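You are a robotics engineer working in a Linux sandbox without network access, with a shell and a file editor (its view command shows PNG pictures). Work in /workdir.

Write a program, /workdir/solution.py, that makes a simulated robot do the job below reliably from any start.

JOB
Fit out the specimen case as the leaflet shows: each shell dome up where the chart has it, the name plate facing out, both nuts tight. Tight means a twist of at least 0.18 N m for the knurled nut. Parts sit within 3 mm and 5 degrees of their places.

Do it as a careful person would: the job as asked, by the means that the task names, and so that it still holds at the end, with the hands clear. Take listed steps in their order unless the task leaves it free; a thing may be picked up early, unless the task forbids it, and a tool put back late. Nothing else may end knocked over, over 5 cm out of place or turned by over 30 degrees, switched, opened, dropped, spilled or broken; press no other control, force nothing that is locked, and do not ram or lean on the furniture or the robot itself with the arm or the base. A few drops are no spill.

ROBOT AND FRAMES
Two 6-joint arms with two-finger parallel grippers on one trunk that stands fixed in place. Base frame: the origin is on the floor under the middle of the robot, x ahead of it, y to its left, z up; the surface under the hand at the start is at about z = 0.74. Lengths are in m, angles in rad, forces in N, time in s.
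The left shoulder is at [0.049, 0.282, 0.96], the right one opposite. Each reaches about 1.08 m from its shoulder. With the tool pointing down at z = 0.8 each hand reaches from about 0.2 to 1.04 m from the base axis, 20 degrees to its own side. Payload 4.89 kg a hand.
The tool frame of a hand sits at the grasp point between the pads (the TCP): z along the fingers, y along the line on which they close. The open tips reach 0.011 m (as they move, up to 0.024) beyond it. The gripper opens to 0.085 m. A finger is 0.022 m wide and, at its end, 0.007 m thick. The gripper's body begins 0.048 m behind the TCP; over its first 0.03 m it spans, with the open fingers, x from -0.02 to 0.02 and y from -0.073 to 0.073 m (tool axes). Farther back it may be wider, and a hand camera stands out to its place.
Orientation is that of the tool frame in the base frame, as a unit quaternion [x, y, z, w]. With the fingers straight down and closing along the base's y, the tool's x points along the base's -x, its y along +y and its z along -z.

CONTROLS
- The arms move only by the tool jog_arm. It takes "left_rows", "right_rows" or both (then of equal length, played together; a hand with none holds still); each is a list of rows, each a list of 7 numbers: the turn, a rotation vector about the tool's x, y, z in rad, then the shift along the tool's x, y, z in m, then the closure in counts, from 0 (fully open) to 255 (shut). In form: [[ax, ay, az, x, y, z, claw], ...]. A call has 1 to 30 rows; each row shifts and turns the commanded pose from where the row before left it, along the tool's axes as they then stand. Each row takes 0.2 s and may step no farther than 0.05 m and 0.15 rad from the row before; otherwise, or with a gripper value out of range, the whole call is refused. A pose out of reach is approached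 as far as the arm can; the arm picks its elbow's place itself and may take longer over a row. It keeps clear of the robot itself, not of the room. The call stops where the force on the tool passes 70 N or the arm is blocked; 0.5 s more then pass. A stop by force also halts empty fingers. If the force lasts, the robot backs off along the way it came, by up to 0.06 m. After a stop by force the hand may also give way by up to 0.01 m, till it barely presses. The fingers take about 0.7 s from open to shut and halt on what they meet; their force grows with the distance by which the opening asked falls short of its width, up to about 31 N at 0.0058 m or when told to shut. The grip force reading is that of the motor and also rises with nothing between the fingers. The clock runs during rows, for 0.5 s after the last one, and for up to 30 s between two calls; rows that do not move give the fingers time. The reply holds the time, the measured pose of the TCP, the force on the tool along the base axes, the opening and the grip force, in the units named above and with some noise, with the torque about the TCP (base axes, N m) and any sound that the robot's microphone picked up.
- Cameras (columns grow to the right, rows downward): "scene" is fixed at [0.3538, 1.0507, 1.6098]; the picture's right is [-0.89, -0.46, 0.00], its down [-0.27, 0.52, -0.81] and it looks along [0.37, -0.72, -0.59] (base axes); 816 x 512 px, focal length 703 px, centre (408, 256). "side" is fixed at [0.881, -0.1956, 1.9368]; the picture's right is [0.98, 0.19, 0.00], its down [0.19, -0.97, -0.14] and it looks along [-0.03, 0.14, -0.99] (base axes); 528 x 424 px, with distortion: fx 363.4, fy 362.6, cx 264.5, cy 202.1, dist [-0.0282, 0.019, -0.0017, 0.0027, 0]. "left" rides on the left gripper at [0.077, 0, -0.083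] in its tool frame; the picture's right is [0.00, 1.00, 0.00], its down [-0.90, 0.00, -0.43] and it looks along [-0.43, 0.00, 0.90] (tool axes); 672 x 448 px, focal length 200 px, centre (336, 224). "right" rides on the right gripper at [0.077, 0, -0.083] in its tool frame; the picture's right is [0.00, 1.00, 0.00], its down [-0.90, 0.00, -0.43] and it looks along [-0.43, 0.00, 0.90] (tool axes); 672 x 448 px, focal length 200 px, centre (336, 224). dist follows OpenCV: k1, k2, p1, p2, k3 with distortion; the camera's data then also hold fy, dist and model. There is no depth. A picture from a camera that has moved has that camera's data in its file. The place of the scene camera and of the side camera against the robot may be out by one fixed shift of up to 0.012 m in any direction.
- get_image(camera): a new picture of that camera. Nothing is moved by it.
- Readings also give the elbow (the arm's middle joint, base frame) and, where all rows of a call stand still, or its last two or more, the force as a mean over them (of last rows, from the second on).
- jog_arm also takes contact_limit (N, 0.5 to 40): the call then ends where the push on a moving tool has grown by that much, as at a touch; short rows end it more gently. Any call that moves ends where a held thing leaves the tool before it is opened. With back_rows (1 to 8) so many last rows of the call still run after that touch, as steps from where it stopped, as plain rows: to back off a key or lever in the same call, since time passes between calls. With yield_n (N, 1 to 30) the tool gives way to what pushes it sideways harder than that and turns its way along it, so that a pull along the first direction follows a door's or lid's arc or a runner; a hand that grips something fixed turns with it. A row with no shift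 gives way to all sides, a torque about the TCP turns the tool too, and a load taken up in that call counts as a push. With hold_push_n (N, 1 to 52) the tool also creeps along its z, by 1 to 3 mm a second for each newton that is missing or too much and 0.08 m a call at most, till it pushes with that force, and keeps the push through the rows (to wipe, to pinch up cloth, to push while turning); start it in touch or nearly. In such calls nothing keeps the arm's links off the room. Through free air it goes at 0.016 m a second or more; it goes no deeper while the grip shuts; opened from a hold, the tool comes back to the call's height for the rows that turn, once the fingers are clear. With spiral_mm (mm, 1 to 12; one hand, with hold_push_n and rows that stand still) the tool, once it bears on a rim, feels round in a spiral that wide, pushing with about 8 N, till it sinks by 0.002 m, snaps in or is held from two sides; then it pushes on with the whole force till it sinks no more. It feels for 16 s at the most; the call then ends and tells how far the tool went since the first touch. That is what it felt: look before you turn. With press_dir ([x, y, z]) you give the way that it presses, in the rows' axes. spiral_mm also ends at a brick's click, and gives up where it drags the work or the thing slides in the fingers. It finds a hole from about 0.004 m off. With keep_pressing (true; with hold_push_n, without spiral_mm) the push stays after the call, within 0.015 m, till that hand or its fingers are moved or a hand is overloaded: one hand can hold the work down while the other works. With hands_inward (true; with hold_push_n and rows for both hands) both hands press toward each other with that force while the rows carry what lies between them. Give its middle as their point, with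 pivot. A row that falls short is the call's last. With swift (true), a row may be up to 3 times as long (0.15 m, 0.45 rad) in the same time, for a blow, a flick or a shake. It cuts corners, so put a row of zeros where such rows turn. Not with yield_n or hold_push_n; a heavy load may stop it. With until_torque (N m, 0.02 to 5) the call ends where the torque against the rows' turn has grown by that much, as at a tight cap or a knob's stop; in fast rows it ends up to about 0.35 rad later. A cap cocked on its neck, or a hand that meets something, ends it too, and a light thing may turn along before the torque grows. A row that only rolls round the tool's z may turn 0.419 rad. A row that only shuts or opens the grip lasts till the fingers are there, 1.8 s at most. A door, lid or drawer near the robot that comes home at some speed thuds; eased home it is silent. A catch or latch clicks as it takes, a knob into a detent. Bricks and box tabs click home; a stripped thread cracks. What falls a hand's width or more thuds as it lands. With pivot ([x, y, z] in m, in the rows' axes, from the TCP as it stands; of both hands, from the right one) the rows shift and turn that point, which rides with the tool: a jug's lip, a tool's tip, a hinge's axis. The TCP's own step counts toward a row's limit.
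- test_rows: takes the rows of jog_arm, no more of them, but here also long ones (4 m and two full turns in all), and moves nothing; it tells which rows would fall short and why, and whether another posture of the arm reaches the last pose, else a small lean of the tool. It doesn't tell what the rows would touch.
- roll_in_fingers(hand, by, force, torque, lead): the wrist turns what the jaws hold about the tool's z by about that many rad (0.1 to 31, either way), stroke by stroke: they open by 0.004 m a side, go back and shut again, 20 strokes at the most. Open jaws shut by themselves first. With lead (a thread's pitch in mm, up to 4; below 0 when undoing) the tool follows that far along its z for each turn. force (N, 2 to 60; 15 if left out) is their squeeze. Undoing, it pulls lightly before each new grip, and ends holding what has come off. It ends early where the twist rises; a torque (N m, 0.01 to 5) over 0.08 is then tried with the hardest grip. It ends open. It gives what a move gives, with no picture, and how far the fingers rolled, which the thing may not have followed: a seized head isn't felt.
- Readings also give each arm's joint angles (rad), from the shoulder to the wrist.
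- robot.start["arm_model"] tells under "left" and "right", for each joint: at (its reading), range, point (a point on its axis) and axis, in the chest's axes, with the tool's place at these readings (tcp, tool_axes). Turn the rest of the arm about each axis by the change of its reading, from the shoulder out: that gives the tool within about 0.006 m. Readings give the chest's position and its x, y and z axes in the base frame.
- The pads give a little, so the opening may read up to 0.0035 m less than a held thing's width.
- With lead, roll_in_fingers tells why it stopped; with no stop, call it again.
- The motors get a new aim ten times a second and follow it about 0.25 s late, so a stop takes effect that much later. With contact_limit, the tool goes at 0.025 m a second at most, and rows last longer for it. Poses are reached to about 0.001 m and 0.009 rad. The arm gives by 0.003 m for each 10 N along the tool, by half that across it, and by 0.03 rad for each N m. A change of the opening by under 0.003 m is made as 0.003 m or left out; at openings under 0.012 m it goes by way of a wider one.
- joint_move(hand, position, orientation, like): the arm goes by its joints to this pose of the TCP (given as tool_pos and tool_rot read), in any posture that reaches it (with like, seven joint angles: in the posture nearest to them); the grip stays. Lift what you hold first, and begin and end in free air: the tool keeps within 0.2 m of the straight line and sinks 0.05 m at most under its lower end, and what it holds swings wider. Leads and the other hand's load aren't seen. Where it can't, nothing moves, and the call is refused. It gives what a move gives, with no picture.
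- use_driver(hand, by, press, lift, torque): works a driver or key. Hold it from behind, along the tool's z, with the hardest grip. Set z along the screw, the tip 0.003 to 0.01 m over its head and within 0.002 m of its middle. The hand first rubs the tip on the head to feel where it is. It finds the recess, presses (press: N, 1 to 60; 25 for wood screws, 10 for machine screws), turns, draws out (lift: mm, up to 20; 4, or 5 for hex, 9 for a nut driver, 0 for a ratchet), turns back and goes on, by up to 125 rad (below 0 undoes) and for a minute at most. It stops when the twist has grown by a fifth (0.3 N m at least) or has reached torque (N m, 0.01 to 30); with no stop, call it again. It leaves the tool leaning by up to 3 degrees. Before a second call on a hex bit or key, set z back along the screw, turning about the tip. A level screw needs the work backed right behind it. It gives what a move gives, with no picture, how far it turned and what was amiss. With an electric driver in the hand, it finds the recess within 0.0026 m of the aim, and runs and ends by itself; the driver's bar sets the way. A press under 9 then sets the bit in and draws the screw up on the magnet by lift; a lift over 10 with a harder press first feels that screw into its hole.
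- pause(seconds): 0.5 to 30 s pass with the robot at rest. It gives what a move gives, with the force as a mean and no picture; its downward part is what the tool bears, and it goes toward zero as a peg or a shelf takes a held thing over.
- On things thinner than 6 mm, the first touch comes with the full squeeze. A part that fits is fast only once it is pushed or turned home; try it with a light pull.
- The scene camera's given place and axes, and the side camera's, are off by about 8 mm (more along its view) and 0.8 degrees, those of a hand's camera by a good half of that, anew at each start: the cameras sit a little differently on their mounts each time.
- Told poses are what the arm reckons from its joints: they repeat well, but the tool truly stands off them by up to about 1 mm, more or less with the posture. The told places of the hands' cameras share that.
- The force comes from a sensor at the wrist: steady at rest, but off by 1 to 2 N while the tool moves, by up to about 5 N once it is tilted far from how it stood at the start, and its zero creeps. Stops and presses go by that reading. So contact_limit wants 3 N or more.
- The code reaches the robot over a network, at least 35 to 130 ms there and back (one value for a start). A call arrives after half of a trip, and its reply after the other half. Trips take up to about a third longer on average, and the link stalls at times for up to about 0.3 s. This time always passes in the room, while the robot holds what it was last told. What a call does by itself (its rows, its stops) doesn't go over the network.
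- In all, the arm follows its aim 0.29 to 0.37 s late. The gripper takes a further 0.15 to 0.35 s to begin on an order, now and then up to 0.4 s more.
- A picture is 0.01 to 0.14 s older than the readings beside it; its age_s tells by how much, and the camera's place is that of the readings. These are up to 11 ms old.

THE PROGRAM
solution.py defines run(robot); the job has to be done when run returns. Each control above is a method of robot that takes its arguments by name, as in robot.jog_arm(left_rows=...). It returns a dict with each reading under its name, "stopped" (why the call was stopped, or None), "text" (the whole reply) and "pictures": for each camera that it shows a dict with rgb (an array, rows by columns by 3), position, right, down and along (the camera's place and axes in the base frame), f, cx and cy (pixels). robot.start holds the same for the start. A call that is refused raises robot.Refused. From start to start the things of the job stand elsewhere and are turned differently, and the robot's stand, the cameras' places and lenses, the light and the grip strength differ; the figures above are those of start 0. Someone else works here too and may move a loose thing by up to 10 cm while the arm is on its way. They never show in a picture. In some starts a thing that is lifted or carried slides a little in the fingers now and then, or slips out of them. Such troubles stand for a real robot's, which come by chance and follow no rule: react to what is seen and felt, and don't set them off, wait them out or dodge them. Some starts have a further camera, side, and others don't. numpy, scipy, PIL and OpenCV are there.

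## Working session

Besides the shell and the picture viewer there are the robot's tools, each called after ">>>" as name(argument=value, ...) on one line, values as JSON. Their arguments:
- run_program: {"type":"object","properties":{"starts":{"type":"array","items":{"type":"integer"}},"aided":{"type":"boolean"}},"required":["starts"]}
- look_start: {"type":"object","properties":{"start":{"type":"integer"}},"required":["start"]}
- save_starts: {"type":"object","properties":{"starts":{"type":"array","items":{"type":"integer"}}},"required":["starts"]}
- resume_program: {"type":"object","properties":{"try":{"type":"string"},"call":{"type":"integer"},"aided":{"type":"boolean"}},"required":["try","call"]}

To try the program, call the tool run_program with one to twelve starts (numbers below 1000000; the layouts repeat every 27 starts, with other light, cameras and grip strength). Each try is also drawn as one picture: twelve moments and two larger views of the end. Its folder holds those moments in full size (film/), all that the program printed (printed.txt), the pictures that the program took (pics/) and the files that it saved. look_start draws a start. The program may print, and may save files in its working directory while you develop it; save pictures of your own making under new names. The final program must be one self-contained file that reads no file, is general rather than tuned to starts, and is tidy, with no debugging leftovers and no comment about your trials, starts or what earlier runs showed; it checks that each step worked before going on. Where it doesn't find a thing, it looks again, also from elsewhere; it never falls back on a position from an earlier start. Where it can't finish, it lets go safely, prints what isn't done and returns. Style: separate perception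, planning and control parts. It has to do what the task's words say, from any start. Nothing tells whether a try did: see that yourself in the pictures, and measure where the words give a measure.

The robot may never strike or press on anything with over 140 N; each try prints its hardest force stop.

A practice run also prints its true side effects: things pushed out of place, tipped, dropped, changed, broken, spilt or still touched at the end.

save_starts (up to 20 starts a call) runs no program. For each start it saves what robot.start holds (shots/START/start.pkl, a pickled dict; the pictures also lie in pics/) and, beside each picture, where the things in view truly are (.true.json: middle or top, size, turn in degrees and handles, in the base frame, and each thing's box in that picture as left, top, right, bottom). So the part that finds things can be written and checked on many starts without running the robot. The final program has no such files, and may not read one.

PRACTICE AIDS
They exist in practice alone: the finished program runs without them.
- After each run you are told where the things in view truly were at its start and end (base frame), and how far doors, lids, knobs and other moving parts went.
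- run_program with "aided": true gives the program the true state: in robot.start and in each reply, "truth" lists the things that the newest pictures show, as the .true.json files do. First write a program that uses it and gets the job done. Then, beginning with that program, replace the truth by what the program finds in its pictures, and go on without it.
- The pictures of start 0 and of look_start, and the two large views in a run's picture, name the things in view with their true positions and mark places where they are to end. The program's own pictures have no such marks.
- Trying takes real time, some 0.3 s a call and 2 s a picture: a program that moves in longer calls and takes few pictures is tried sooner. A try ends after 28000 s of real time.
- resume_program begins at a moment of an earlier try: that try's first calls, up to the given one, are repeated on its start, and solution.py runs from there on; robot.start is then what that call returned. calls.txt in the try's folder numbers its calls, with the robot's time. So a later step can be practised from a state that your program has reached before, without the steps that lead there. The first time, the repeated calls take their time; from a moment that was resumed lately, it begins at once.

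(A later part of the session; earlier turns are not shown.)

```bash
cd /workdir/dev; sed -n 256,284p ../runs/044_start275/log.txt | cut -c1-220; echo ...; sed -n 596,612p ../runs/044_start275/log.txt | cut -c1-220; cat off.py mont.py; cat src/z_debug.py
```

```text
178 jog_arm left 15 {} t 376.1 [0.9423, 0.1915, 0.8217] [0.002, 1.0, -0.001, -0.001] F [0.6, -0.3, 0.0] M [0.02, 0.09, 0.0] gap 0.0844 0.1 None | left joints allow a turn about the tool's z of: [3.142, -2.967]
179 get_image left
   # sight young paua 0.02 (873.7 188.5 740.0 yaw 141.68) 1.58 in case (317.1 -160.0 0.0 yaw 51.09) TRUE (317.6 -160.4 0.0 yaw -126.59) tilt 0
180 jog_arm left 8 {} t 379.2 [0.8741, 0.1883, 0.7918] [0.33, 0.944, -0.001, 0.001] F [0.2, -0.9, -0.3] M [0.1, 0.02, 0.0] gap 0.0456 0.0 None | left joints allow a turn about the tool's z of: [2.443, -3.491]
181 jog_arm left 14 {'contact_limit': 3} t 382.7 [0.8739, 0.1883, 0.7621] [0.329, 0.944, -0.001, 0.0] F [-0.2, -0.3, 1.3] M [0.01, 0.01, 0.03] gap 0.0456 0.1 stopped in row 14 (left hand): the force on the tool changed b
   # down width 34.00 opening 46.00 room 6.00 high 0.63 yaw -38.32
182 jog_arm left 1 {} t 383.6 [0.8741, 0.1882, 0.7638] [0.329, 0.944, -0.001, 0.001] F [0.5, -0.8, 0.0] M [0.07, 0.04, 0.01] gap 0.0456 0.1 None | left joints allow a turn about the tool's z of: [2.443, -3.491]
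183 jog_arm left 1 {} t 385.0 [0.8741, 0.1882, 0.764] [0.329, 0.944, -0.001, 0.001] F [0.9, -0.6, 0.1] M [0.03, 0.1, 0.01] gap 0.0332 35.1 None | left joints allow a turn about the tool's z of: [2.443, -3.491]
   # gap 33.20
184 jog_arm left 28 {} t 389.9 [0.7978, -0.1133, 0.8103] [0.674, 0.739, 0.002, -0.001] F [1.0, 0.0, -0.1] M [0.01, 0.17, 0.01] gap 0.0 27.6 stopped in row 22 (left hand): the held thing left the tool; the commanded pose 
   #! placing the young paua: the left hand was stopped in row 22 (left hand): the held thing left the tool; the commanded pose is now the measured one
185 jog_arm left 1 {} t 390.8 [0.7977, -0.1135, 0.8104] [0.674, 0.739, 0.001, 0.0] F [0.8, -0.1, 0.1] M [0.02, 0.14, 0.01] gap 0.0 27.5 None | left joints allow a turn about the tool's z of: [1.92, -4.014]
186 jog_arm left 2 {} t 391.9 [0.7962, -0.1122, 0.8404] [0.674, 0.739, 0.001, 0.0] F [0.7, -0.4, -0.7] M [0.01, 0.1, -0.01] gap 0.0 27.6 None | left joints allow a turn about the tool's z of: [1.92, -4.014]
187 jog_arm right 2 {} t 393.0 [0.5607, -0.5012, 0.9799] [-0.002, 1.0, 0.002, 0.0] F [0.2, 0.1, 0.3] M [-0.02, 0.04, -0.01] gap 0.0852 0.1 None | right joints allow a turn about the tool's z of: [3.491, -2.618]
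   # DONE fail187
188 jog_arm left 19 {} t 398.3 [0.56, 0.5003, 0.9815] [0.0, 1.0, 0.001, 0.002] F [0.2, -0.1, -0.3] M [0.01, 0.01, -0.01] gap 0.0852 0.1 None | left joints allow a turn about the tool's z of: [2.618, -3.491]
189 jog_arm right 16 {} t 402.2 [0.8733, -0.1106, 0.8234] [-0.003, 1.0, 0.002, -0.001] F [0.4, -0.1, -0.4] M [0.01, 0.06, 0.02] gap 0.0852 0.1 None | right joints allow a turn about the tool's z of: [2.793, -3.142]
190 get_image right
   # refit case False (716.9 -130.6 740.3 yaw 90.74) 0.93 130 moved 0.43
   # sight young paua 0.02 (815.8 -82.6 748.0 yaw 104.36) 1.07 in case (46.7 -99.6 8.0 yaw 13.62) TRUE (47.4 -97.8 -1.0 yaw -165.74) tilt 16
191 jog_arm right 3 {} t 404.7 [0.8922, -0.0827, 0.8219] [-0.003, 1.0, 0.002, -0.001] F [0.4, -0.2, 0.0] M [0.02, 0.05, 0.02] gap 0.0852 0.1 None | right joints allow a turn about the tool's z of: [2.793, -3.142]
192 get_image right
   # sight young paua 0.02 (816.1 -82.6 749.1 yaw 106.88) 1.38 in case (46.7 -99.9 9.1 yaw 16.14) TRUE (47.4 -97.8 -1.0 yaw -165.74) tilt 16
193 jog_arm right 12 {} t 409.0 [0.8157, -0.0826, 0.7989] [0.594, 0.804, 0.001, -0.001] F [-1.2, -1.2, 13.1] M [-0.15, 0.47, 0.01] gap 0.0472 3.5 None | right joints allow a turn about the tool's z of: [1.396, -4.538]
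194 jog_arm right 17 {'contact_limit': 3} t 410.0 [0.8155, -0.0826, 0.7988] [0.594, 0.804, -0.003, -0.003] F [-0.4, -0.4, 1.7] M [-0.05, 0.15, -0.01] gap 0.0464 0.6 stopped in row 2 (right hand): the force on the tool ch
   # down width 34.00 opening 46.00 room 6.00 high 37.32 yaw -73.12
   #! placing the young paua: the fingers met something beside the young paua
195 jog_arm left 2 {} t 411.1 [0.5605, 0.4996, 0.9813] [0.0, 1.0, 0.001, 0.001] F [0.1, -0.3, 0.2] M [0.01, 0.01, 0.0] gap 0.0852 0.1 None | left joints allow a turn about the tool's z of: [2.618, -3.491]
196 jog_arm right 2 {} t 412.4 [0.8155, -0.0824, 0.8306] [0.594, 0.804, 0.001, -0.001] F [0.0, 0.6, -0.2] M [-0.1, 0.01, -0.01] gap 0.046 0.1 None | right joints allow a turn about the tool's z of: [1.396, -4.538]
...
409 jog_arm left 1 {} t 832.0 [0.7519, -0.0023, 0.7736] [0.706, 0.708, 0.001, -0.001] F [0.5, -0.3, 0.5] M [0.03, 0.06, 0.01] gap 0.0304 0.1 None | left joints allow a turn about the tool's z of: [1.745, -4.189]
410 jog_arm left 4 {} t 833.4 [0.7513, -0.002, 0.8088] [0.706, 0.708, 0.001, -0.001] F [0.8, -0.6, -0.8] M [0.05, 0.11, -0.02] gap 0.0304 0.1 None | left joints allow a turn about the tool's z of: [1.745, -4.189]
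411 jog_arm left 14 {} t 836.9 [0.8286, -0.0021, 0.8217] [-0.001, 1.0, 0.001, 0.0] F [0.7, -0.6, 0.2] M [0.02, 0.11, -0.01] gap 0.0852 0.1 None | left joints allow a turn about the tool's z of: [3.316, -2.618]
412 get_image left
   # refit case False (716.6 -130.6 740.1 yaw 90.41) 0.86 169 moved 0.94
   # sight wedge clam 0.02 (752.2 -1.5 748.0 yaw 88.02) 1.37 in case (128.8 -36.6 8.0 yaw -2.39) 
   # DONE placing the wedge clam
413 jog_arm left 4 {} t 839.1 [0.8397, -0.0507, 0.8226] [0.0, 1.0, 0.001, 0.0] F [0.6, -0.2, 0.4] M [0.01, 0.09, -0.02] gap 0.0852 0.2 None | left joints allow a turn about the tool's z of: [3.316, -2.618]
414 get_image left
   # sight young paua 0.02 (786.9 -60.2 740.0 yaw 90.00) 0.00 in case (69.8 -70.9 0.0 yaw -0.41) TRUE (47.9 -97.8 -1.0 yaw -165.41) tilt 16
   # sight young paua 0.11 (851.7 -193.4 740.0 yaw 168.00) 0.00 in case (-63.8 -134.7 0.0 yaw 77.59) TRUE (47.9 -97.8 -1.0 yaw -165.41) tilt 16
   #! placing the young paua: the young paua is not where it was
415 jog_arm left 2 {} t 844.6 [0.8352, -0.0477, 0.852] [0.0, 1.0, 0.001, 0.0] F [0.3, 0.0, -0.3] M [-0.03, 0.05, -0.01] gap 0.0852 0.1 None | left joints allow a turn about the tool's z of: [3.316, -2.618]
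416 jog_arm right 2 {} t 845.7 [0.5607, -0.4999, 0.9801] [-0.002, 1.0, -0.001, 0.001] F [-0.2, -0.5, -0.5] M [0.04, 0.0, 0.02] gap 0.0852 0.1 None | right joints allow a turn about the tool's z of: [3.491, -2.618]
   # DONE fail416
417 jog_arm left 18 {} t 850.1 [0.5596, 0.4992, 0.9798] [0.0, 1.0, 0.0, 0.0] F [1.2, -0.6, -0.4] M [0.08, 0.17, 0.01] gap 0.0852 0.0 None | left joints allow a turn about the tool's z of: [2.618, -3.491]
418 jog_arm right 7 {} t 852.2 [0.741, -0.5235, 0.9301] [-0.002, 1.0, -0.001, 0.0] F [-0.7, -0.3, -1.0] M [0.03, -0.08, 0.01] gap 0.0852 0.1 None | right joints allow a turn about the tool's z of: [3.316, -2.618]
# offline helpers
import glob,pickle,json,sys,time,os
for _f in sorted(glob.glob('/workdir/dev/src/[a-y]_*.py')): exec(compile(open(_f).read(),_f,'exec'))
def V(f,cam):
    p=pickle.load(open(f,'rb'));return View(p,cam,p['tp'],p['gap'])
def truth(s):
    out={}
    for f in glob.glob(f'/workdir/shots/{s}/pics/*.true.json'):
        d=json.load(open(f));d=d if isinstance(d,list) else d.get('things',d)
        for t in d: out[(t['name'],tuple(t['centre']))]=t
    return list(out.values())
def draw(view,bodies,sc=2):
    im=cv2.resize(view.rgb[:,:,::-1].astype(np.uint8),None,fx=sc,fy=sc,interpolation=cv2.INTER_CUBIC)
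    for b in bodies:
        P=apply(b.pose,b.shape.points);uv=view.project(P);ok=view.sees(uv)&~hidden_behind(P,view.pose[:3,3],bodies)
        for u in uv[ok]: cv2.circle(im,tuple(np.round((u+.5)*sc-.5).astype(int)),1,(255,0,0),-1)
    return np.ascontiguousarray(im[::-1,::-1])
def sheet(ims,cols,name='a'):
    ims=list(ims)
    while len(ims)%cols: ims.append(ims[0]*0)
    cv2.imwrite(f'/workdir/v/{name}.png',np.vstack([np.hstack(ims[i:i+cols]) for i in range(0,len(ims),cols)]))
def ps(p): return '(%.1f %.1f %.1f yaw %.2f)'%(*(p[:3,3]*1000),yaw_of(p)/DEG)
def ms(c):
    d=inverse(CAMERA_MOUNT)@c.mount;return np.round(np.r_[d[:3,3],turn_vector(d[:3,:3])]*1000,1)
def W(run,n):
    f=glob.glob(f'/workdir/runs/{run}*/v{n:04d}.pkl')[0];d=pickle.load(open(f,'rb'));c=Camera();c.mount=d['mount']
    Rc=d['tool'][:3,:3]@CAMERA_MOUNT[:3,:3]
    return View(dict(rgb=d['rgb'],right=Rc[:,0],down=Rc[:,1],along=Rc[:,2],f=200.1,cx=336,cy=224),c,d['tool'][:3,3],d['gap'])
def state(run,st): return pickle.load(open(glob.glob(f'/workdir/runs/{run}*/state_{st}.pkl')[0],'rb'))[1]
import sys,pickle,cv2,numpy as np
def rd(f):
    if f.endswith('.pkl'): return pickle.load(open(f,'rb'))['rgb'][:,:,::-1].copy()
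    return cv2.imread(f)
if __name__=='__main__':
    out,cols,scale,crop=sys.argv[1],int(sys.argv[2]),float(sys.argv[3]),sys.argv[4]
    ims=[]
    for f in sys.argv[5:]:
        im=rd(f)
        if crop not in('-','r'):
            x0,y0,x1,y1=map(int,crop.rstrip('r').split(',')); im=im[y0:y1,x0:x1]
        if crop.endswith('r'): im=im[::-1,::-1]
        im=cv2.resize(im,None,fx=scale,fy=scale,interpolation=cv2.INTER_CUBIC if scale>1 else cv2.INTER_AREA)
        cv2.putText(im,f.split('/')[-1][:-4],(4,14),0,0.5,(0,255,255),1); ims.append(im)
    while len(ims)%cols: ims.append(ims[0]*0)
    cv2.imwrite('/workdir/v/'+out+'.png',np.vstack([np.hstack(ims[i:i+cols]) for i in range(0,len(ims),cols)]))
import pickle,os,traceback
def ps(p): return '(%.1f %.1f %.1f yaw %.2f)'%(*(p[:3,3]*1000),yaw_of(p)/DEG)
def ms(c):
    d=inverse(CAMERA_MOUNT)@c.mount;return np.round(np.r_[d[:3,3],turn_vector(d[:3,:3])]*1000,1)
class Spy:
    def __init__(s,r): s.r=r;s.start=r.start;s.Refused=r.Refused;s.n=CALL0;s.truth=None;s.log=open('log.txt','w')
    def __getattr__(s,name):
        def f(**kw):
            o=getattr(s.r,name)(**kw);s.n+=1
            if o.get('pictures'): s.truth=o.get('truth')
            side='left' if 'left_rows' in kw or kw.get('hand')=='left' else 'right'
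            if name not in('get_image','test_rows'):
                print(s.n,name,side,len(kw.get(side+'_rows',[])),{k:v for k,v in kw.items() if 'rows' not in k},'t',o['time'],o[side+'_tool_pos'],o[side+'_tool_rot'],'F',o[side+'_ft_force'],'M',o[side+'_moment'],'gap',o[side+'_finger_gap'],o[side+'_finger_force'],o['stopped'],'|',' '.join(l for l in o['text'].split('\n') if not l.startswith(('left_','right_','chest','time'))),file=s.log,flush=True)
            else: print(s.n,name,kw.get('camera'),file=s.log,flush=True)
            return o
        return f
_print=print
def fmt(x):
    if isinstance(x,(float,np.floating)): return '%.2f'%x
    if isinstance(x,np.ndarray): return str(np.round(x,2))
    return str(x)
def note(*a):
    if a and a[0] is not None: _print('   #',*map(fmt,a),file=SPY[0].log,flush=True)
def print(*a,**k):
    if 'file' not in k and SPY: _print('   #!',*a,file=SPY[0].log,flush=True);a=(SPY[0].n,)+a
    _print(*a,**k)
SPY=[]
_look=Hand.look
def _look2(self):
    v=_look(self);v.n=SPY[0].n
    pickle.dump(dict(rgb=v.rgb.astype(np.uint8),tool=v.tool,mount=v.camera.mount,gap=self.gap,side=self.side,truth=SPY[0].truth),open('v%04d.pkl'%v.n,'wb'));return v
Hand.look=_look2
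def dump(job):
    bodies=[]
    def d(o):
        if isinstance(o,Body):
            if not any(o is b for b in bodies): bodies.append(o)
            return ('Body',([k for k,v in globals().items() if v is o.shape]+[o.shape.boxes])[0],o.pose,o.freedom,[o is b for b in bodies].index(True))
        if isinstance(o,Hand): return ('Hand',o.aim,o.opening,o.camera.mount)
        if isinstance(o,list): return ('list',[d(x) for x in o])
        if isinstance(o,dict): return ('dict',{getattr(k,'name',k):d(x) for k,x in o.items()})
        if isinstance(o,Piece): return ('piece',o.name)
        if isinstance(o,set): return ('raw',set())
        return ('raw',o)
    return {k:d(v) for k,v in vars(job).items()}
BODIES={}
def undump(d,old=None):
    P={**SHELLS,**{n.name:n for n in NUTS}}
    if d[0]=='Body': return BODIES.setdefault(d[4],Body(globals()[d[1]] if isinstance(d[1],str) else Shape(np.zeros((0,3)),np.zeros((0,3)),d[1]),d[2],d[3]))
    if d[0]=='Hand': old.aim,old.opening,old.camera.mount=d[1:];return old
    if d[0]=='list': return [undump(x) for x in d[1]]
    if d[0]=='dict': return {P.get(k,k):undump(x) for k,x in d[1].items()}
    if d[0]=='piece': return P[d[1]]
    return d[1]
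def _cp(job,name):
    pickle.dump((SPY[0].n,dump(job)),open('state_%s.pkl'%name.replace(' ','_'),'wb'));note('DONE',name)
Job.checkpoint=_cp
def _true(job,piece,pose):
    for t in SPY[0].truth or []:
        if t['name']==piece.name:
            P=flat(*t['centre'][:2],t['yaw']*DEG,t['foot_top_z'][0]);return 'TRUE '+ps(inverse(job.case.pose)@P)+' tilt %s'%t['tilt']
    return ''
Job.true=_true
def final(job,name='final'):
    import json
    o=SPY[0].get_image(camera='scene');json.dump(o.get('truth'),open(name+'.json','w'))
def run(robot):
    SPY.clear();BODIES.clear();SPY.append(Spy(robot));job=Job(SPY[0])
    if STATE:
        import base64
        for k,d in pickle.loads(base64.b64decode(STATE)).items(): setattr(job,k,undump(d,getattr(job,k,None)))
    try:
        for st in STAGES:
            if '\n' in st: exec(st,dict(globals(),job=job,self=job,R=job.right,L=job.left));continue
            first,last=st.replace('_',' ').split(':');on=not first;stop=False
            for stage,steps in job.stages().items():
                if 'shells' in stage and job.case is None: continue
                todo=[]
                for s in steps():
                    on=on or s[0]==first
                    if on and not stop: todo.append(s)
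                    stop=stop or s[0]==last
                undone=job.finish(todo)
                if undone:
                    print('FAILED',undone)
                    break
                if stage=='checking the shells' and todo: job.park(job.left);final(job,'open')
                if stop: break
        for h in (job.left,job.right): job.park(h)
        final(job)
    except Exception: print(traceback.format_exc()[-700:])
_lg=Job.let_go
def _lg2(job):
    _lg(job);job.checkpoint('fail%d'%SPY[0].n)
Job.let_go=_lg2
```

```bash
cd /workdir/dev; cat src/e_plan.py
```

```text
# ======================================================================================
# Planning
# ======================================================================================

SIDES = {"left": 1, "right": -1}
TOOL_DOWN = np.diag([-1.0, 1.0, -1.0])
OPEN = 0.085
CLEAR_Z = TABLE + 0.09
CARRY_Z = TABLE + STUD_TOP + 0.01
TALLEST_SHELL = max(shell.height for shell in SHELLS.values()) * MM
CAMERA_BACK = CAMERA_MOUNT[0, 3]


def tool_pose(x, y, z, yaw=0.0, lean=0.0):
    """Fingers down. At yaw 0 they close along y and the camera is on the robot's side; a lean points them ahead."""
    return rigid(turn(yaw * UP) @ turn((0, -lean, 0)) @ TOOL_DOWN, (x, y, z))


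def tool_yaw(pose):
    return np.arctan2(-pose[0, 1], pose[1, 1])


def shoulder(side):
    return np.array([0.06, 0.42 * SIDES[side], 0.96])


def within_reach(side, pose):
    """Whether the upper arm and the forearm together span the way to the wrist, and the wrist can roll so far."""
    wrist = pose[:3, 3] - 0.242 * pose[:3, 2] - shoulder(side)
    bearing = np.arctan2(wrist[1], wrist[0]) + SIDES[side] * np.arcsin(0.134 / max(np.hypot(*wrist[:2]), 0.14))
    outward, sideways = turn(bearing * UP).T[:2]
    offset = np.cross(pose[:3, 2], sideways)
    span = wrist - 0.1 * offset / np.linalg.norm(offset)
    return np.hypot(span @ outward, span[2]) < 0.808 and abs(tool_yaw(pose) - bearing) < 165 * DEG


def pulled_in(side, pose):
    """The pose, moved toward the shoulder as far as reach demands."""
    inward = np.r_[shoulder(side)[:2] - pose[:2, 3], 0]
    for share in np.arange(0, 0.5, 0.002):
        if within_reach(side, shifted(pose, share * inward)):
            return shifted(pose, share * inward)
    return pose


def look_pose(side, place, height, yaw=0.0, lean=0.0):
    """The camera about that high over the place."""
    x, y = place[:2, 3] + CAMERA_BACK * np.array([np.cos(yaw), np.sin(yaw)])
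    return pulled_in(side, tool_pose(x, y, TABLE + height + CAMERA_MOUNT[2, 3], yaw, lean))


def grip_at(x, y, z, yaw, lean, gap):
    """The tool in a thing's frame, with the lowest edge of its fingertips at that height."""
    tips = tool_pose(x, y, z + FINGER_HALF_WIDTH * abs(np.sin(lean)), yaw, lean)
    return shifted(tips, -tip_reach(gap) * tips[:3, 2])


def squared(pose, yaw=-90 * DEG):
    """The pose of a thing that looks the same from both ends, taken the way round that is nearer to the yaw."""
    return pose if abs(wrap(yaw_of(pose) - yaw)) <= 90 * DEG else pose @ flat(0, 0, np.pi)


def first_in_reach(side, grips, poses, lift=0.02):
    """The first grip with which the hand reaches the thing in all these poses, and a little above them."""
    for grip in grips:
        if all(within_reach(side, raised(pose @ grip, height)) for pose in poses for height in (0, lift)):
            return grip
    return None


LEANS = np.arange(0, 36, 3) * DEG


def knob_grips():
    """For a squared lid."""
    return [grip_at(0, 0, 7 * MM, 90 * DEG, lean, 22 * MM) for lean in LEANS]


def swayed(grip):
    """A grip on a strip, and the same swayed to either side about the fingertips, for a little more reach."""
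    tips, sways = rigid(position=apply(grip, (0, 0, 0.02))), np.array([0, 3, -3, 5, -5, 7, -7, 9, -9]) * DEG
    return [tips @ nudge((0, 0, 0, sway, 0, 0)) @ inverse(tips) @ grip for sway in sways]


def face_grip(strip, along=0.0, yaw=0.0, lean=0.0):
    """By the faces of a standing strip, as low as its seat allows."""
    return grip_at(along, 0, PLATE_HEIGHT - 7 * MM if strip.shape is PLATE else 9 * MM, yaw, lean, 5 * MM)


OFF_CENTRE = 17 * MM
GRIP_PLACES = {LONG_DIVIDER: np.array([0, 12, -12, -40, -65]) * MM, PLATE: np.zeros(1),
               SHORT_DIVIDER: np.array([1, -1, 2, -2, -3]) * OFF_CENTRE}
EDGE_PLACES = {LONG_DIVIDER: np.array([-23, -45, 57, -75, 85]) * MM, PLATE: np.array([-23]) * MM,
               SHORT_DIVIDER: np.array([-23, -45, 57]) * MM}
HAND_OVER = rigid(turn((45 * DEG, 0, 0)), (0.72, 0, TABLE + 0.11))


def roomiest_grip(strip, obstacles):
    """The first of the grips on a standing strip that leaves the open fingers room, or else the least cramped."""
    def room(along):
        fingers = apply(strip.pose, [(along + x, y, 0) for x in (-0.011, 0.011) for y in (-0.022, 0.022)])
        return min(clearance(fingers, obstacles, strip.pose[2, 3] + 9 * MM).min(), 2 * MM)

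    return face_grip(strip, max(GRIP_PLACES[strip.shape], key=room))


def edge_room(strip, face, pose, obstacles):
    """The room for the open fingers at each of the places for a grip across a strip that lies with its face so."""
    corners = np.array([(dx, y, 0) for dx in (-0.011, 0.011) for y in (-0.018, 0.018, -0.032, 0.032)])
    return {x: clearance(apply(pose, corners + (x * face.frame[0, 0], 0, 0)), obstacles, pose[2, 3] - 2 * MM).min()
            for x in EDGE_PLACES[strip.shape]}


def drag_way(strip, face, obstacles):
    """Shifts, first along a lying strip and then across it too, that take it to where it has more room."""
    start, best = levelled(strip.pose @ face.frame), (-np.inf, [])
    outline, z = apply(start, face.outline.points), start[2, 3] - 2 * MM
    for along, across in product(np.arange(-120, 121, 15) * MM, np.arange(-30, 31, 10) * MM):
        corner, last = along * start[:3, 0], along * start[:3, 0] + across * start[:3, 1]
        passed = np.vstack([np.linspace(0 * corner, corner, 6), np.linspace(corner, last, 4)])
        rooms, end = [clearance(outline + shift, obstacles, z).min() for shift in passed], shifted(start, last)
        merit = (min(max(edge_room(strip, face, end, obstacles).values()), 8 * MM)
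                 - 2 * (min(rooms[0], 0) - min(*rooms, 0)) - 0.02 * (abs(along) + abs(across)))
        if merit > best[0] and distance(start, end) > 0.015 and end[0, 3] > 0.66 and reaches_upright("right", end):
            best = merit, [corner, last]
    return best[1]


def edge_grips(strip, face, obstacles):
    """Across a lying strip, with room left for a grip off its centre: the tool, and the strip once it is squeezed."""
    _, thick, height = strip.shape.boxes[0, 1]
    pose = strip.pose @ face.frame
    rooms = edge_room(strip, face, pose, obstacles)
    deviations = sorted(product((0, 9, -9, 18, -18), repeat=3), key=lambda angles: np.abs(angles) @ (2, 1, 2))
    for x in sorted(rooms, key=lambda x: rooms[x] < MM)[:4]:
        middle = flat(x * face.frame[0, 0], 0, 0, -thick)
        for sway, lean, twist in np.array(deviations) * DEG:
            settled = pose @ middle @ nudge((0, 0, 0, sway - pose[2, 1] / 2, 0, twist))
            grip = first_in_reach("right", [grip_at(0, 0, -thick, 0, lean, height)], [settled], 0.03)
            if grip is not None:
                yield settled @ grip, settled @ inverse(face.frame @ middle)
                break


def wall_grips():
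    """For the near wall of a squared case, left of its middle."""
    return [grip_at(x * MM, -74 * MM, 22 * MM, 0, lean, 11 * MM) for lean in LEANS for x in (-52, -72)]


def lid_parking(case_start, case_now):
    """A place for the lid behind the case, on the ground that the case has left free."""
    start, now = squared(case_start), squared(case_now)
    corners = np.array([(x, -0.078, 0) for x in (-0.182, 0.182)])
    for share in np.arange(0.5, 1.001, 0.02):
        place = flat(*((1 - share) * now[:2, 3] + share * start[:2, 3]),
                     (1 - share) * yaw_of(now) + share * yaw_of(start), TABLE)
        if apply(inverse(now) @ place, corners)[:, 1].min() > 0.1:
            break
    return place


def clearance(points, bodies, above=0.0):
    """The level distance of each point from those parts of the bodies that rise over a height; negative inside."""
    least = np.full(len(points), np.inf)
    for body in bodies:
        local = apply(inverse(body.pose), points)[:, :2]
        for low, high in body.shape.boxes[body.pose[2, 3] + body.shape.boxes[:, 1, 2] > above, :, :2]:
            beyond = np.maximum(low - local, local - high)
            least = np.minimum(least, np.linalg.norm(beyond.clip(0), axis=1) + beyond.max(axis=1).clip(max=0))
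    return least


def lies_over(pose, body):
    return clearance(pose[None, :3, 3], [body])[0] <= 0


def reaches_upright(side, place):
    return all(within_reach(side, tool_pose(*place[:2, 3], TABLE + z)) for z in (0.02, 0.1))


def bearing_of(side, place):
    x, y = place[:2, 3] - shoulder(side)[:2]
    return np.arctan2(y, x)


def least_lean(side, place):
    """How far the hand must lean to reach the place."""
    for lean in np.arange(0, 46, 3) * DEG:
        pose = flat(*place[:2, 3], 0, TABLE) @ grip_at(0.008 * (lean > 0), 0, 0, bearing_of(side, place), lean, 0.04)
        if reaches_upright(side, place) or lean and all(within_reach(side, raised(pose, z)) for z in (0, 0.04)):
            break
    return lean


DIAGONAL = 41 * DEG


def closing_yaws(piece):
    """The tool's yaws against a piece with which the fingers hold it firmly."""
    if piece.arms:
        return np.pi / 2 + np.arange(piece.arms) * np.pi / piece.arms
    return np.arange(0, 1 if piece.oblong else 180, 3) * DEG


def span_of(piece, pose, frame):
    """Where a piece begins and ends along the y of a frame."""
    outline = apply(inverse(frame) @ pose, np.c_[piece.outline(), np.zeros(60)])
    return outline[:, 1].min(), outline[:, 1].max()


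@dataclass
class Pinch:
    """How to take a piece: the tool, with the shut fingertips on the ground, and the opening to go down with.

    `room` is the least space between a finger and the piece, and `settled` the piece's pose once it is squeezed.
    """
    tool: np.ndarray
    width: float
    opening: float
    room: float
    settled: np.ndarray


def table_pinch(side, piece, pose, obstacles, cramped):
    """The fingers keep clear of what stands round the piece. In a cramped place any hold will do, also off centre."""
    lean = least_lean(side, pose)
    yaws = bearing_of(side, pose) + np.array([0, -15, 15]) * DEG if lean else yaw_of(pose) + closing_yaws(piece)
    holds, options = [(yaw, 0, 0) for yaw in yaws], []
    if cramped and not lean:
        holds += product(yaw_of(pose) + np.arange(0, 180, 15) * DEG, (0, 5 * MM, -5 * MM), [4 * MM])
    for yaw, aside, penalty in holds:
        frame = flat(*pose[:2, 3], wrap(yaw, np.pi), pose[2, 3]) @ flat(aside, 0)
        low, high = span_of(piece, pose, frame)
        tool = frame @ grip_at(0.005 * (lean > 0), (low + high) / 2, 0, 0, lean, high - low)
        fingers = [(x, y, 0) for x in (-0.011, 0, 0.011) for k in (6, 13, 20) for y in (low - k * MM, high + k * MM)]
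        room = min(clearance(apply(frame, fingers), obstacles, pose[2, 3] + 3 * MM).min(), 0.01)
        merit = room - penalty - 0.3 * abs(aside) - 0.001 * abs(yaw_of(frame)) + within_reach(side, raised(tool, 0.04))
        options.append((merit, Pinch(tool, high - low, high - low + 0.012, 0.006, pose)))
    return max(options, key=itemgetter(0))[1]


def finger_bulks(pinch):
    """The room that the open fingers take."""
    middle = flat(*pinch.tool[:2, 3], tool_yaw(pinch.tool), pinch.settled[2, 3])
    return [Body(FINGER_BULK, middle @ flat(0, s * (pinch.opening / 2 + 7 * MM))) for s in (1, -1)]


def cell_pinch(shell, pose, cell):
    """The fingers keep clear of the walls of the cell and, as far as that allows, of the shell."""
    off, options = inverse(cell) @ pose, []
    for angle in np.arange(0, 180, 3) * DEG:
        yaw, twist = yaw_of(off) + angle, min(wrap(angle - closing_yaws(shell), np.pi), key=abs)
        over = flat(*off[:2, 3], yaw, off[2, 3])
        low, high = span_of(shell, off, over)
        middle, lopsided = apply(over, (0, (low + high) / 2, 0)), np.mean(span_of(shell, off @ flat(0, 0, twist), over))
        for opening in np.arange(24, 48) * MM:
            corners = [(s * x, opening / 2 + y, 0) for x, y in ((0.011, 0.007), (0.007, 0.0135)) for s in (1, -1)]
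            play = CELL_HALF - 1.1 * MM - abs(apply(flat(0, 0, yaw), corners)[:, :2]).max(axis=0)
            if play.min() > 0 and abs(twist) < 50 * DEG:
                frame = flat(*np.clip(middle[:2], -play, play), yaw, off[2, 3])
                aside, across, _ = apply(inverse(frame), middle)
                room = (opening - high + low) / 2 - abs(across)
                merit = min(room, 3 * MM) - 0.4 * max(abs(aside) - 2 * MM, 0) - 5 * MM * abs(twist)
                settled = frame @ flat(aside, -lopsided, twist - angle)
                options.append((merit, cell @ frame, high - low, opening, room, cell @ settled))
    _, frame, width, *rest = max(options, key=itemgetter(0))
    return Pinch(squared(frame, 0) @ grip_at(0, 0, 0, 0, 0, width), width, *rest)


RAKE_GAP = 16 * MM


def rake_way(side, piece, pose, obstacles):
    """The tool behind a far piece and at the end of a clear lane that leads to upright reach, or None."""
    behind, best, most = piece.length * MM / 2 + 0.017, None, 0.02
    for angle in np.array([0, -15, 15, -30, 30, -45, 45]) * DEG:
        frame = flat(*pose[:2, 3], bearing_of(side, pose) + angle, pose[2, 3])
        grip = first_in_reach(side, [grip_at(behind, 0, 0, 0, lean, RAKE_GAP) for lean in LEANS], [frame], 0.04)
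        for length in np.arange(0.03, 0.2, 0.01):
            end = frame @ flat(-length, 0)
            lane = apply(frame, np.c_[np.linspace(-length, behind, 20), np.zeros((20, 2))])
            room = min(clearance(lane, obstacles).min(), clearance(lane[:1], obstacles)[0] - 0.015, 0.04)
            if grip is not None and room > most + MM and reaches_upright(side, end @ flat(0.025, 0)):
                best, most = (frame @ grip, end @ flat(-0.006, 0) @ grip), room
    return best


def tool_for(place, in_hand, yaw):
    """The upright tool, turned to that yaw, such that what it holds is at the place."""
    pose = rigid(turn(yaw * UP) @ TOOL_DOWN)
    return shifted(pose, place[:3, 3] - (pose @ in_hand)[:3, 3])


def free_spot(sides, near, obstacles, room, extent=((0, 0, 0),)):
    """A place on the table that these hands reach upright, with that much room round an extent if that can be."""
    points = Grid((0.67, -0.57), (0.9, 0.54), 0.01).points(TABLE).reshape(-1, 3)
    free = np.min([clearance(points + offset, obstacles) for offset in extent], axis=0)
    merit = np.minimum(free, room) - 0.03 * np.linalg.norm(points - near[:3, 3], axis=1)
    return next(rigid(position=point) for point in points[np.argsort(-merit)]
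                if all(reaches_upright(side, rigid(position=point + (0.02, 0, 0))) for side in sides))


def studs_in_reach(case, nuts):
    """The place to which the case has to be drawn for the right hand to reach both studs, as far as there is room."""
    for _ in range(12):
        nearer = shifted(case, (-5 * MM, 0, 0))
        if (all(reaches_upright("right", shifted(case @ seat, (0.012, 0, 0))) for seat in SEAT_NUTS)
                or nearer[0, 3] < 0.695 or clearance(apply(nearer, CASE.points), nuts).min() < 5 * MM):
            break
        case = nearer
    return case


MOST_LEAN, LAYING_LEAN = 45 * DEG, 72 * DEG


def turning_grip(shell, pose, obstacles):
    """The left tool on the rim of an overturned shell, leaning so that laying the hand over rights it; or None."""
    tilt = tilt_of(pose)
    lean = np.clip(tilt - LAYING_LEAN - 20 * DEG, 0, MOST_LEAN)
    if tilt < 150 * DEG:
        yaws = wrap(np.arctan2(-pose[1, 2], -pose[0, 2]) + np.array([0, -15, 15]) * DEG)
    else:
        yaws = sorted(wrap(yaw_of(pose) + np.r_[closing_yaws(shell), closing_yaws(shell) + np.pi]), key=abs)
    low = max(pose[2, 3] - TABLE - 8 * MM * np.cos(lean) - FINGER_HALF_WIDTH * np.sin(lean), 1.5 * MM)
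    sweep = [(-0.18 * np.sin(lean), 0, 0), (-0.12 * np.sin(lean), 0, 0), (-0.02, 0.04, 0), (-0.02, -0.04, 0)]
    best, most = None, 0.015
    for yaw in yaws:
        frame = flat(*pose[:2, 3], yaw, TABLE)
        tool = frame @ grip_at(8 * MM * np.sin(lean), 0, low, 0, lean, shell.width * MM)
        room = min(clearance(apply(frame, sweep), obstacles).min(), 0.035)
        if room > most and all(within_reach("left", raised(tool, height)) for height in (0, 0.06)):
            best, most = tool, room
    return best


def laying_pose(near, obstacles):
    """The left tool laid over to its own side, camera up, with the fingertips on the table where there is room."""
    points = Grid((0.76, 0.3), (0.86, 0.5), 0.01).points(TABLE).reshape(-1, 3)
    room = np.min([clearance(points + (0, y, 0), obstacles) for y in np.arange(0, 0.3, 0.03)], axis=0)
    x, y, _ = points[np.argmax(np.minimum(room, 0.09) - 0.03 * np.linalg.norm(points - near[:3, 3], axis=1))]
    return grip_at(x, y, TABLE, 90 * DEG, -LAYING_LEAN, 0.03)


def lane_to(goal, start, case):
    """Poses that lead round the back of the case to the goal, so that a load passes over little of what is fitted."""
    frame = squared(case)
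    (x0, y0, _), (x1, y1, _) = apply(inverse(frame), [start[:3, 3], goal[:3, 3]])
    outside = abs(x0) > 0.184
    corners = [(np.sign(x0) * 0.245, 0.14)] * int(outside and y0 < 0.14) + [(x1, 0.14)] * int(outside or y0 > 0.08)
    return [shifted(goal, frame[:3, :2] @ (x - x1, y - y1)) for x, y in corners]


def filling_order(case, pieces):
    """The row nearer to the robot comes first, from the right.

    Shells that must change hands wait until there is room for that, and far ones until their way is clear.
    """
    def rank(shell):
        place = case @ cell_seat(shell.name)
        x, y, _ = apply(inverse(squared(case)), place[:3, 3])
        far = shell in pieces and not reaches_upright("left", pieces[shell].pose)
        return far, not reaches_upright("left", place), y > 0, -x

    return sorted(SHELLS.values(), key=rank)


OVER_FRONT_WALL = flat(0, -76 * MM, 0, CASE_TOP + 0.009)


def plate_by_corner(x, y, z, lean):
    """The name plate in the frame of the case, by a lower corner that dips and that is tipped toward the wall."""
    return rigid(turn((4 * DEG, 0, 0)) @ turn((0, lean, 0)), (x, y, z)) @ flat(-30 * MM, 0)


MOST_TORQUE = 0.28


def nut_torque(squeeze):
    """Well over the twist that counts as tight, but under that at which fingers of this strength slip."""
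    return float(np.clip(0.0105 * squeeze, 0.2, MOST_TORQUE))


def spiral(pose, radius, sink):
    """A way that rubs round the pose in widening turns, sinks meanwhile, and ends in the middle."""
    shares = np.sqrt(np.arange(1, 41) / 40)
    turns = [(radius * k * np.cos(6 * np.pi * k), radius * k * np.sin(6 * np.pi * k), -sink * k * k) for k in shares]
    return [shifted(pose, shift) for shift in turns] + [raised(pose, -sink)]


def between(start, end, share):
    """A pose on the way; the yaw goes the plain way, never round the back."""
    yaws = tool_yaw(start), tool_yaw(end)
    first, last = (turn(-yaw * UP) @ pose[:3, :3] for yaw, pose in zip(yaws, (start, end)))
    rotation = turn((yaws[0] + share * (yaws[1] - yaws[0])) * UP) @ first @ turn(share * turn_vector(first.T @ last))
    return rigid(rotation, start[:3, 3] + share * (end[:3, 3] - start[:3, 3]))


def way_through(poses, step):
    """The poses, with more between them, so that no step is longer than the rows of a jog may be."""
    way = [poses[0]]
    for start, end in zip(poses, poses[1:]):
        angle = abs(tool_yaw(end) - tool_yaw(start)) + np.arccos(np.clip(start[:3, 2] @ end[:3, 2], -1, 1))
        count = int(max(np.linalg.norm(end[:3, 3] - start[:3, 3]) / step, angle / min(0.14, 4 * step))) + 1
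        way += [between(start, end, (k + 1) / count) for k in range(count)]
    return way


def over_the_top(side, start, end, z=CLEAR_Z):
    """Up, across above all that stands on the table, and down to the end."""
    rise = [pulled_in(side, at_height(start, max(z, start[2, 3])))]
    if start[2, 3] < z and distance(start, rise[0]) > 0:
        rise.insert(0, pulled_in(side, raised(start, 0.02)))
    return rise + [pulled_in(side, at_height(end, max(z, end[2, 3]))), end]


def low_way(side, poses, in_hand, obstacles):
    """A way over the poses along which a small load stays just above what it passes."""
    way = [pulled_in(side, at_height(pose, TABLE + 0.08)) for pose in way_through(poses, 0.02)]
    points = np.array([(pose @ in_hand)[:3, 3] for pose in way])
    tops = np.max([(body.pose[2, 3] + body.shape.boxes[:, 1, 2].max()) * (clearance(points, [body]) < 0.05)
                   for body in obstacles], axis=0).clip(TABLE + TALLEST_SHELL)
    ramps = (tops - np.linalg.norm(points[:, None, :2] - points[:, :2], axis=2)).max(axis=1)
    return [raised(pose, z + 0.008 - point[2]) for pose, z, point in zip(way, ramps, points)]


def misplacement(piece, pose, place):
    """How far a piece is from its place, as a share of what the job allows. A star's middle is in some doubt."""
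    angle = wrap(yaw_of(inverse(place) @ pose), np.pi) * piece.oblong
    return max((distance(pose, place) + 1.4 * MM * bool(piece.arms)) / (3 * MM), abs(angle) / (5 * DEG))


def levelled(pose):
    return flat(pose[0, 3], pose[1, 3], yaw_of(pose), pose[2, 3])
```

```bash
cd /workdir/dev; python3 mont.py a 2 1.6 100,60,570,400r ../runs/044_start275/v0192.pkl ../runs/044_start275/v0414.pkl; cat src/c_see.py | sed -n 1,200p
```

```text
# ======================================================================================
# Perception
# ======================================================================================

CAMERA_AXES = np.array([[0, 1, 0], [-0.9026, 0, -0.4304], [-0.4304, 0, 0.9026]]).T
CAMERA_MOUNT = rigid(Rotation.from_matrix(CAMERA_AXES).as_matrix(), (0.0769, 0, -0.0832))

FINGER_HALF_WIDTH = 11 * MM

# Standard deviations that tell a fit what may change: three shifts, then three turns.
ON_TABLE = np.array([0.02, 0.02, 0, 0, 0, 0.1])
MOUNT_ERROR = np.array([0.005, 0.005, 0.005, 0.012, 0.012, 0.012])


def tip_reach(gap):
    """How far the fingertips stand beyond the TCP at an opening."""
    return np.interp(gap / MM, (0, 18, 28, 45, 65, 85), (23.7, 24.1, 23.3, 21.7, 17.4, 10.5)) * MM


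class Camera:
    """A hand camera: its pose in the tool frame, which calibration corrects."""

    def __init__(self):
        self.mount = CAMERA_MOUNT.copy()


class View:
    """One picture of a hand camera, with the pose of the tool that took it."""

    def __init__(self, picture, camera, tcp, gap):
        axes = Rotation.from_matrix(np.array([picture[k] for k in ("right", "down", "along")]).T)
        self.tool = rigid(axes.as_matrix() @ CAMERA_MOUNT[:3, :3].T, tcp)
        self.camera = camera
        self.rgb = np.asarray(picture["rgb"], np.float32)
        self.focal, self.centre = picture["f"], np.array([picture["cx"], picture["cy"]])
        self.clear = self._clear_of_gripper(gap)

    @property
    def pose(self):
        return self.tool @ self.camera.mount

    def project(self, points, pose=None):
        local = apply(inverse(self.pose if pose is None else pose), points)
        return local[..., :2] / np.maximum(local[..., 2:], 1e-3) * self.focal + self.centre

    def sees(self, pixels):
        size = np.array(self.clear.shape[::-1]) - 1
        column, row = np.moveaxis(np.clip(np.round(pixels), 0, size).astype(int), -1, 0)
        return self.clear[row, column]

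    def sample(self, pixels, image=None):
        pixels = np.clip(pixels, -9, 9999).astype(np.float32)
        return cv2.remap(self.rgb if image is None else image, pixels[..., 0], pixels[..., 1],
                         cv2.INTER_CUBIC, borderMode=cv2.BORDER_REPLICATE)

    def _clear_of_gripper(self, gap):
        """The pixels that show the room, rather than the fingers, their links or the gripper's body."""
        inner, tip = gap / MM / 2, tip_reach(gap) / MM
        profile = ((-1, 0), (9, 0), (15, 18), (15, 40), (-1, 40))
        finger = [(x, inner + y, tip - z) for x in (-11, 11) for y, z in profile]
        links = [(14, y, z) for y, z in ((inner, tip - 45), (inner + 28, tip - 45), (73, -63), (73, -90), (0, -90))]
        body = [(14, y, z) for y in (0, 40) for z in (-52, -90)]
        hidden = np.zeros(self.rgb.shape[:2], np.uint8)
        for corners, side in product((finger, links, body), (1, -1)):
            pixels = self.project(np.array(corners) * (MM, side * MM, MM), self.camera.mount)
            cv2.fillConvexPoly(hidden, cv2.convexHull(pixels.astype(np.int32)), 1)
        clear = cv2.dilate(hidden, np.ones((9, 9))) == 0
        clear[:4], clear[-4:], clear[:, :4], clear[:, -4:] = False, False, False, False
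        return clear

    def table_colour(self):
        """The commonest colour on the table, as logarithms."""
        grid = Grid((0.62, -0.62), (1.02, 0.62), 8 * MM)
        pixels = self.project(grid.points(TABLE))
        colours = np.log(np.maximum(self.sample(pixels)[self.sees(pixels)], 0) + 8)
        colour = np.median(colours, axis=0)
        for _ in range(3):
            tint = colours - colour
            off = np.ptp(tint, axis=1) + 0.3 * abs(tint.mean(axis=1))
            colour = np.median(colours[off <= np.quantile(off, 0.4)], axis=0)
        return colour


class Grid:
    """A level raster: rows run along y and columns along x."""

    def __init__(self, low, high, step):
        self.low, self.step = np.array(low, float), step
        self.xs, self.ys = (np.arange(a, b, step) for a, b in zip(low, high))

    @classmethod
    def around(cls, pose, half, step):
        return cls(pose[:2, 3] - half, pose[:2, 3] + half + step / 2, step)

    def points(self, z):
        x, y = np.meshgrid(self.xs, self.ys)
        return np.dstack([x, y, np.full_like(x, z)])

    def place(self, row, column):
        return self.low + self.step * np.array([column, row])


def top_down(view, grid, z):
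    """The picture laid on a level plane: colours as logarithms against the table's, and where it is valid."""
    pixels = view.project(grid.points(z))
    colours = np.log(np.maximum(view.sample(pixels), 0) + 8) - view.table_colour()
    return colours.astype(np.float32), view.sees(pixels)


def redness(colours):
    return colours[..., 0] - colours[..., 1]


def yellowness(colours):
    return (colours[..., 0] + colours[..., 1]) / 2 - colours[..., 2]


def edge_field(colours, valid):
    """Edges as complex numbers: twice their direction as the angle, and a strength that saturates."""
    smooth = cv2.GaussianBlur(colours, (0, 0), 0.7)
    slope = cv2.Sobel(smooth, -1, 1, 0) + 1j * cv2.Sobel(smooth, -1, 0, 1)
    doubled = -(slope ** 2).sum(axis=2)
    return doubled / (abs(doubled) + 0.25) * ndimage.binary_erosion(valid, iterations=2)


# ---- Finding things roughly: a pattern of edges and colour is slid over the top-down picture.


@dataclass
class Pattern:
    height: float
    edges: list
    tint: object
    tinted: list
    plain: list
    tint_weight: float = 0.5
    emphasis: np.ndarray = field(default_factory=lambda: np.eye(3))


def box_points(x0, x1, y0, y1):
    x, y = np.meshgrid(np.arange(x0, x1 + 0.1, 2.0), np.arange(y0, y1 + 0.1, 2.0))
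    return np.c_[x.ravel(), y.ravel()] * MM


def top_edges(shape, pose, height):
    points = apply(pose, shape.points)
    on_top = (abs(points[:, 2] - height) < 4 * MM) & (abs(shape.tangents[:, 2]) < 0.5)
    return np.c_[points[on_top, :2], (shape.tangents @ pose[:3, :3].T)[on_top, :2]]


CASE_PATTERN = Pattern(
    CASE_TOP, [top_edges(CASE, np.eye(4), CASE_TOP)], redness,
    [box_points(-182, 182, y, y + 8) for y in (-78, 70)] + [box_points(x, x + 20, -70, 70) for x in (-182, 162)],
    [box_points(-120, 120, -30, 30)])
LID_PATTERN = Pattern(
    8 * MM, [top_edges(LID, np.eye(4), 8 * MM)], redness,
    [box_points(-180, 180, y, y + 6) for y in (-75.5, 69.5)],
    [box_points(-180, 180, y, y + 4) for y in (-88, -61, 57, 84)]
    + [box_points(x, x + 20, y, y + 6) for x in (-206, 186) for y in (-75.5, 69.5)])
RACK_PATTERN = Pattern(
    34 * MM, [top_edges(LONG_DIVIDER, RACK_LONG, 34 * MM)]
    + [top_edges(SHORT_DIVIDER, pose, 34 * MM) for pose in RACK_SHORTS], yellowness,
    [box_points(-160, 160, -2, 2), box_points(-70, 110, -150, -20)],
    [box_points(-170, -130, -170, -50), box_points(-100, 130, -240, -205)])


def stamp(points, weights, yaw, step):
    """Weighted points, turned by the yaw, as a kernel."""
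    cells = points @ turn(yaw * UP)[:2, :2].T / step
    half = int(abs(cells).max()) + 3
    kernel = np.zeros((2 * half + 1, 2 * half + 1), np.float32)
    column, row = (np.round(cells).astype(int) + half).T
    np.add.at(kernel, (row, column), weights)
    return cv2.GaussianBlur(kernel, (0, 0), 0.8)


def slide_pattern(pattern, views, grid, yaws, blank=(), ground=TABLE):
    """The pose in which the pattern matches best, and how well (about 1 for a clear match)."""
    edges, tint, count = 0, 0, 1e-6
    for view in views:
        colours, valid = top_down(view, grid, ground + pattern.height)
        points = grid.points(ground + pattern.height).reshape(-1, 3)
        valid &= ~hidden_behind(points, view.pose[:3, 3], blank, -3 * MM).reshape(valid.shape)
        edges = edges + edge_field(colours @ pattern.emphasis.astype(np.float32), valid)
        tint = tint + np.clip(pattern.tint(colours) / 0.3, 0, 1) * valid
        count = count + valid
    layers = [(layer / count).astype(np.float32) for layer in (edges.real, edges.imag, tint)]
    outline, tinted, plain = (np.vstack(part) for part in (pattern.edges, pattern.tinted, pattern.plain))
    patches = np.vstack([tinted, plain])
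    signs = np.r_[np.full(len(tinted), 1 / len(tinted)), np.full(len(plain), -1 / len(plain))]
    best = (-np.inf, None)
    for yaw in yaws:
        doubled = 2 * (np.arctan2(outline[:, 3], outline[:, 2]) + yaw)
        kernels = [stamp(outline[:, :2], part(doubled) / len(outline), yaw, grid.step) for part in (np.cos, np.sin)]
        kernels.append(stamp(patches, pattern.tint_weight * signs, yaw, grid.step))
        score = sum(cv2.filter2D(layer, -1, kernel, borderType=cv2.BORDER_CONSTANT)
                    for layer, kernel in zip(layers, kernels))
        cell = np.unravel_index(score.argmax(), score.shape)
        if score[cell] > best[0]:
            best = (float(score[cell]), flat(*grid.place(*cell), yaw, ground))
```

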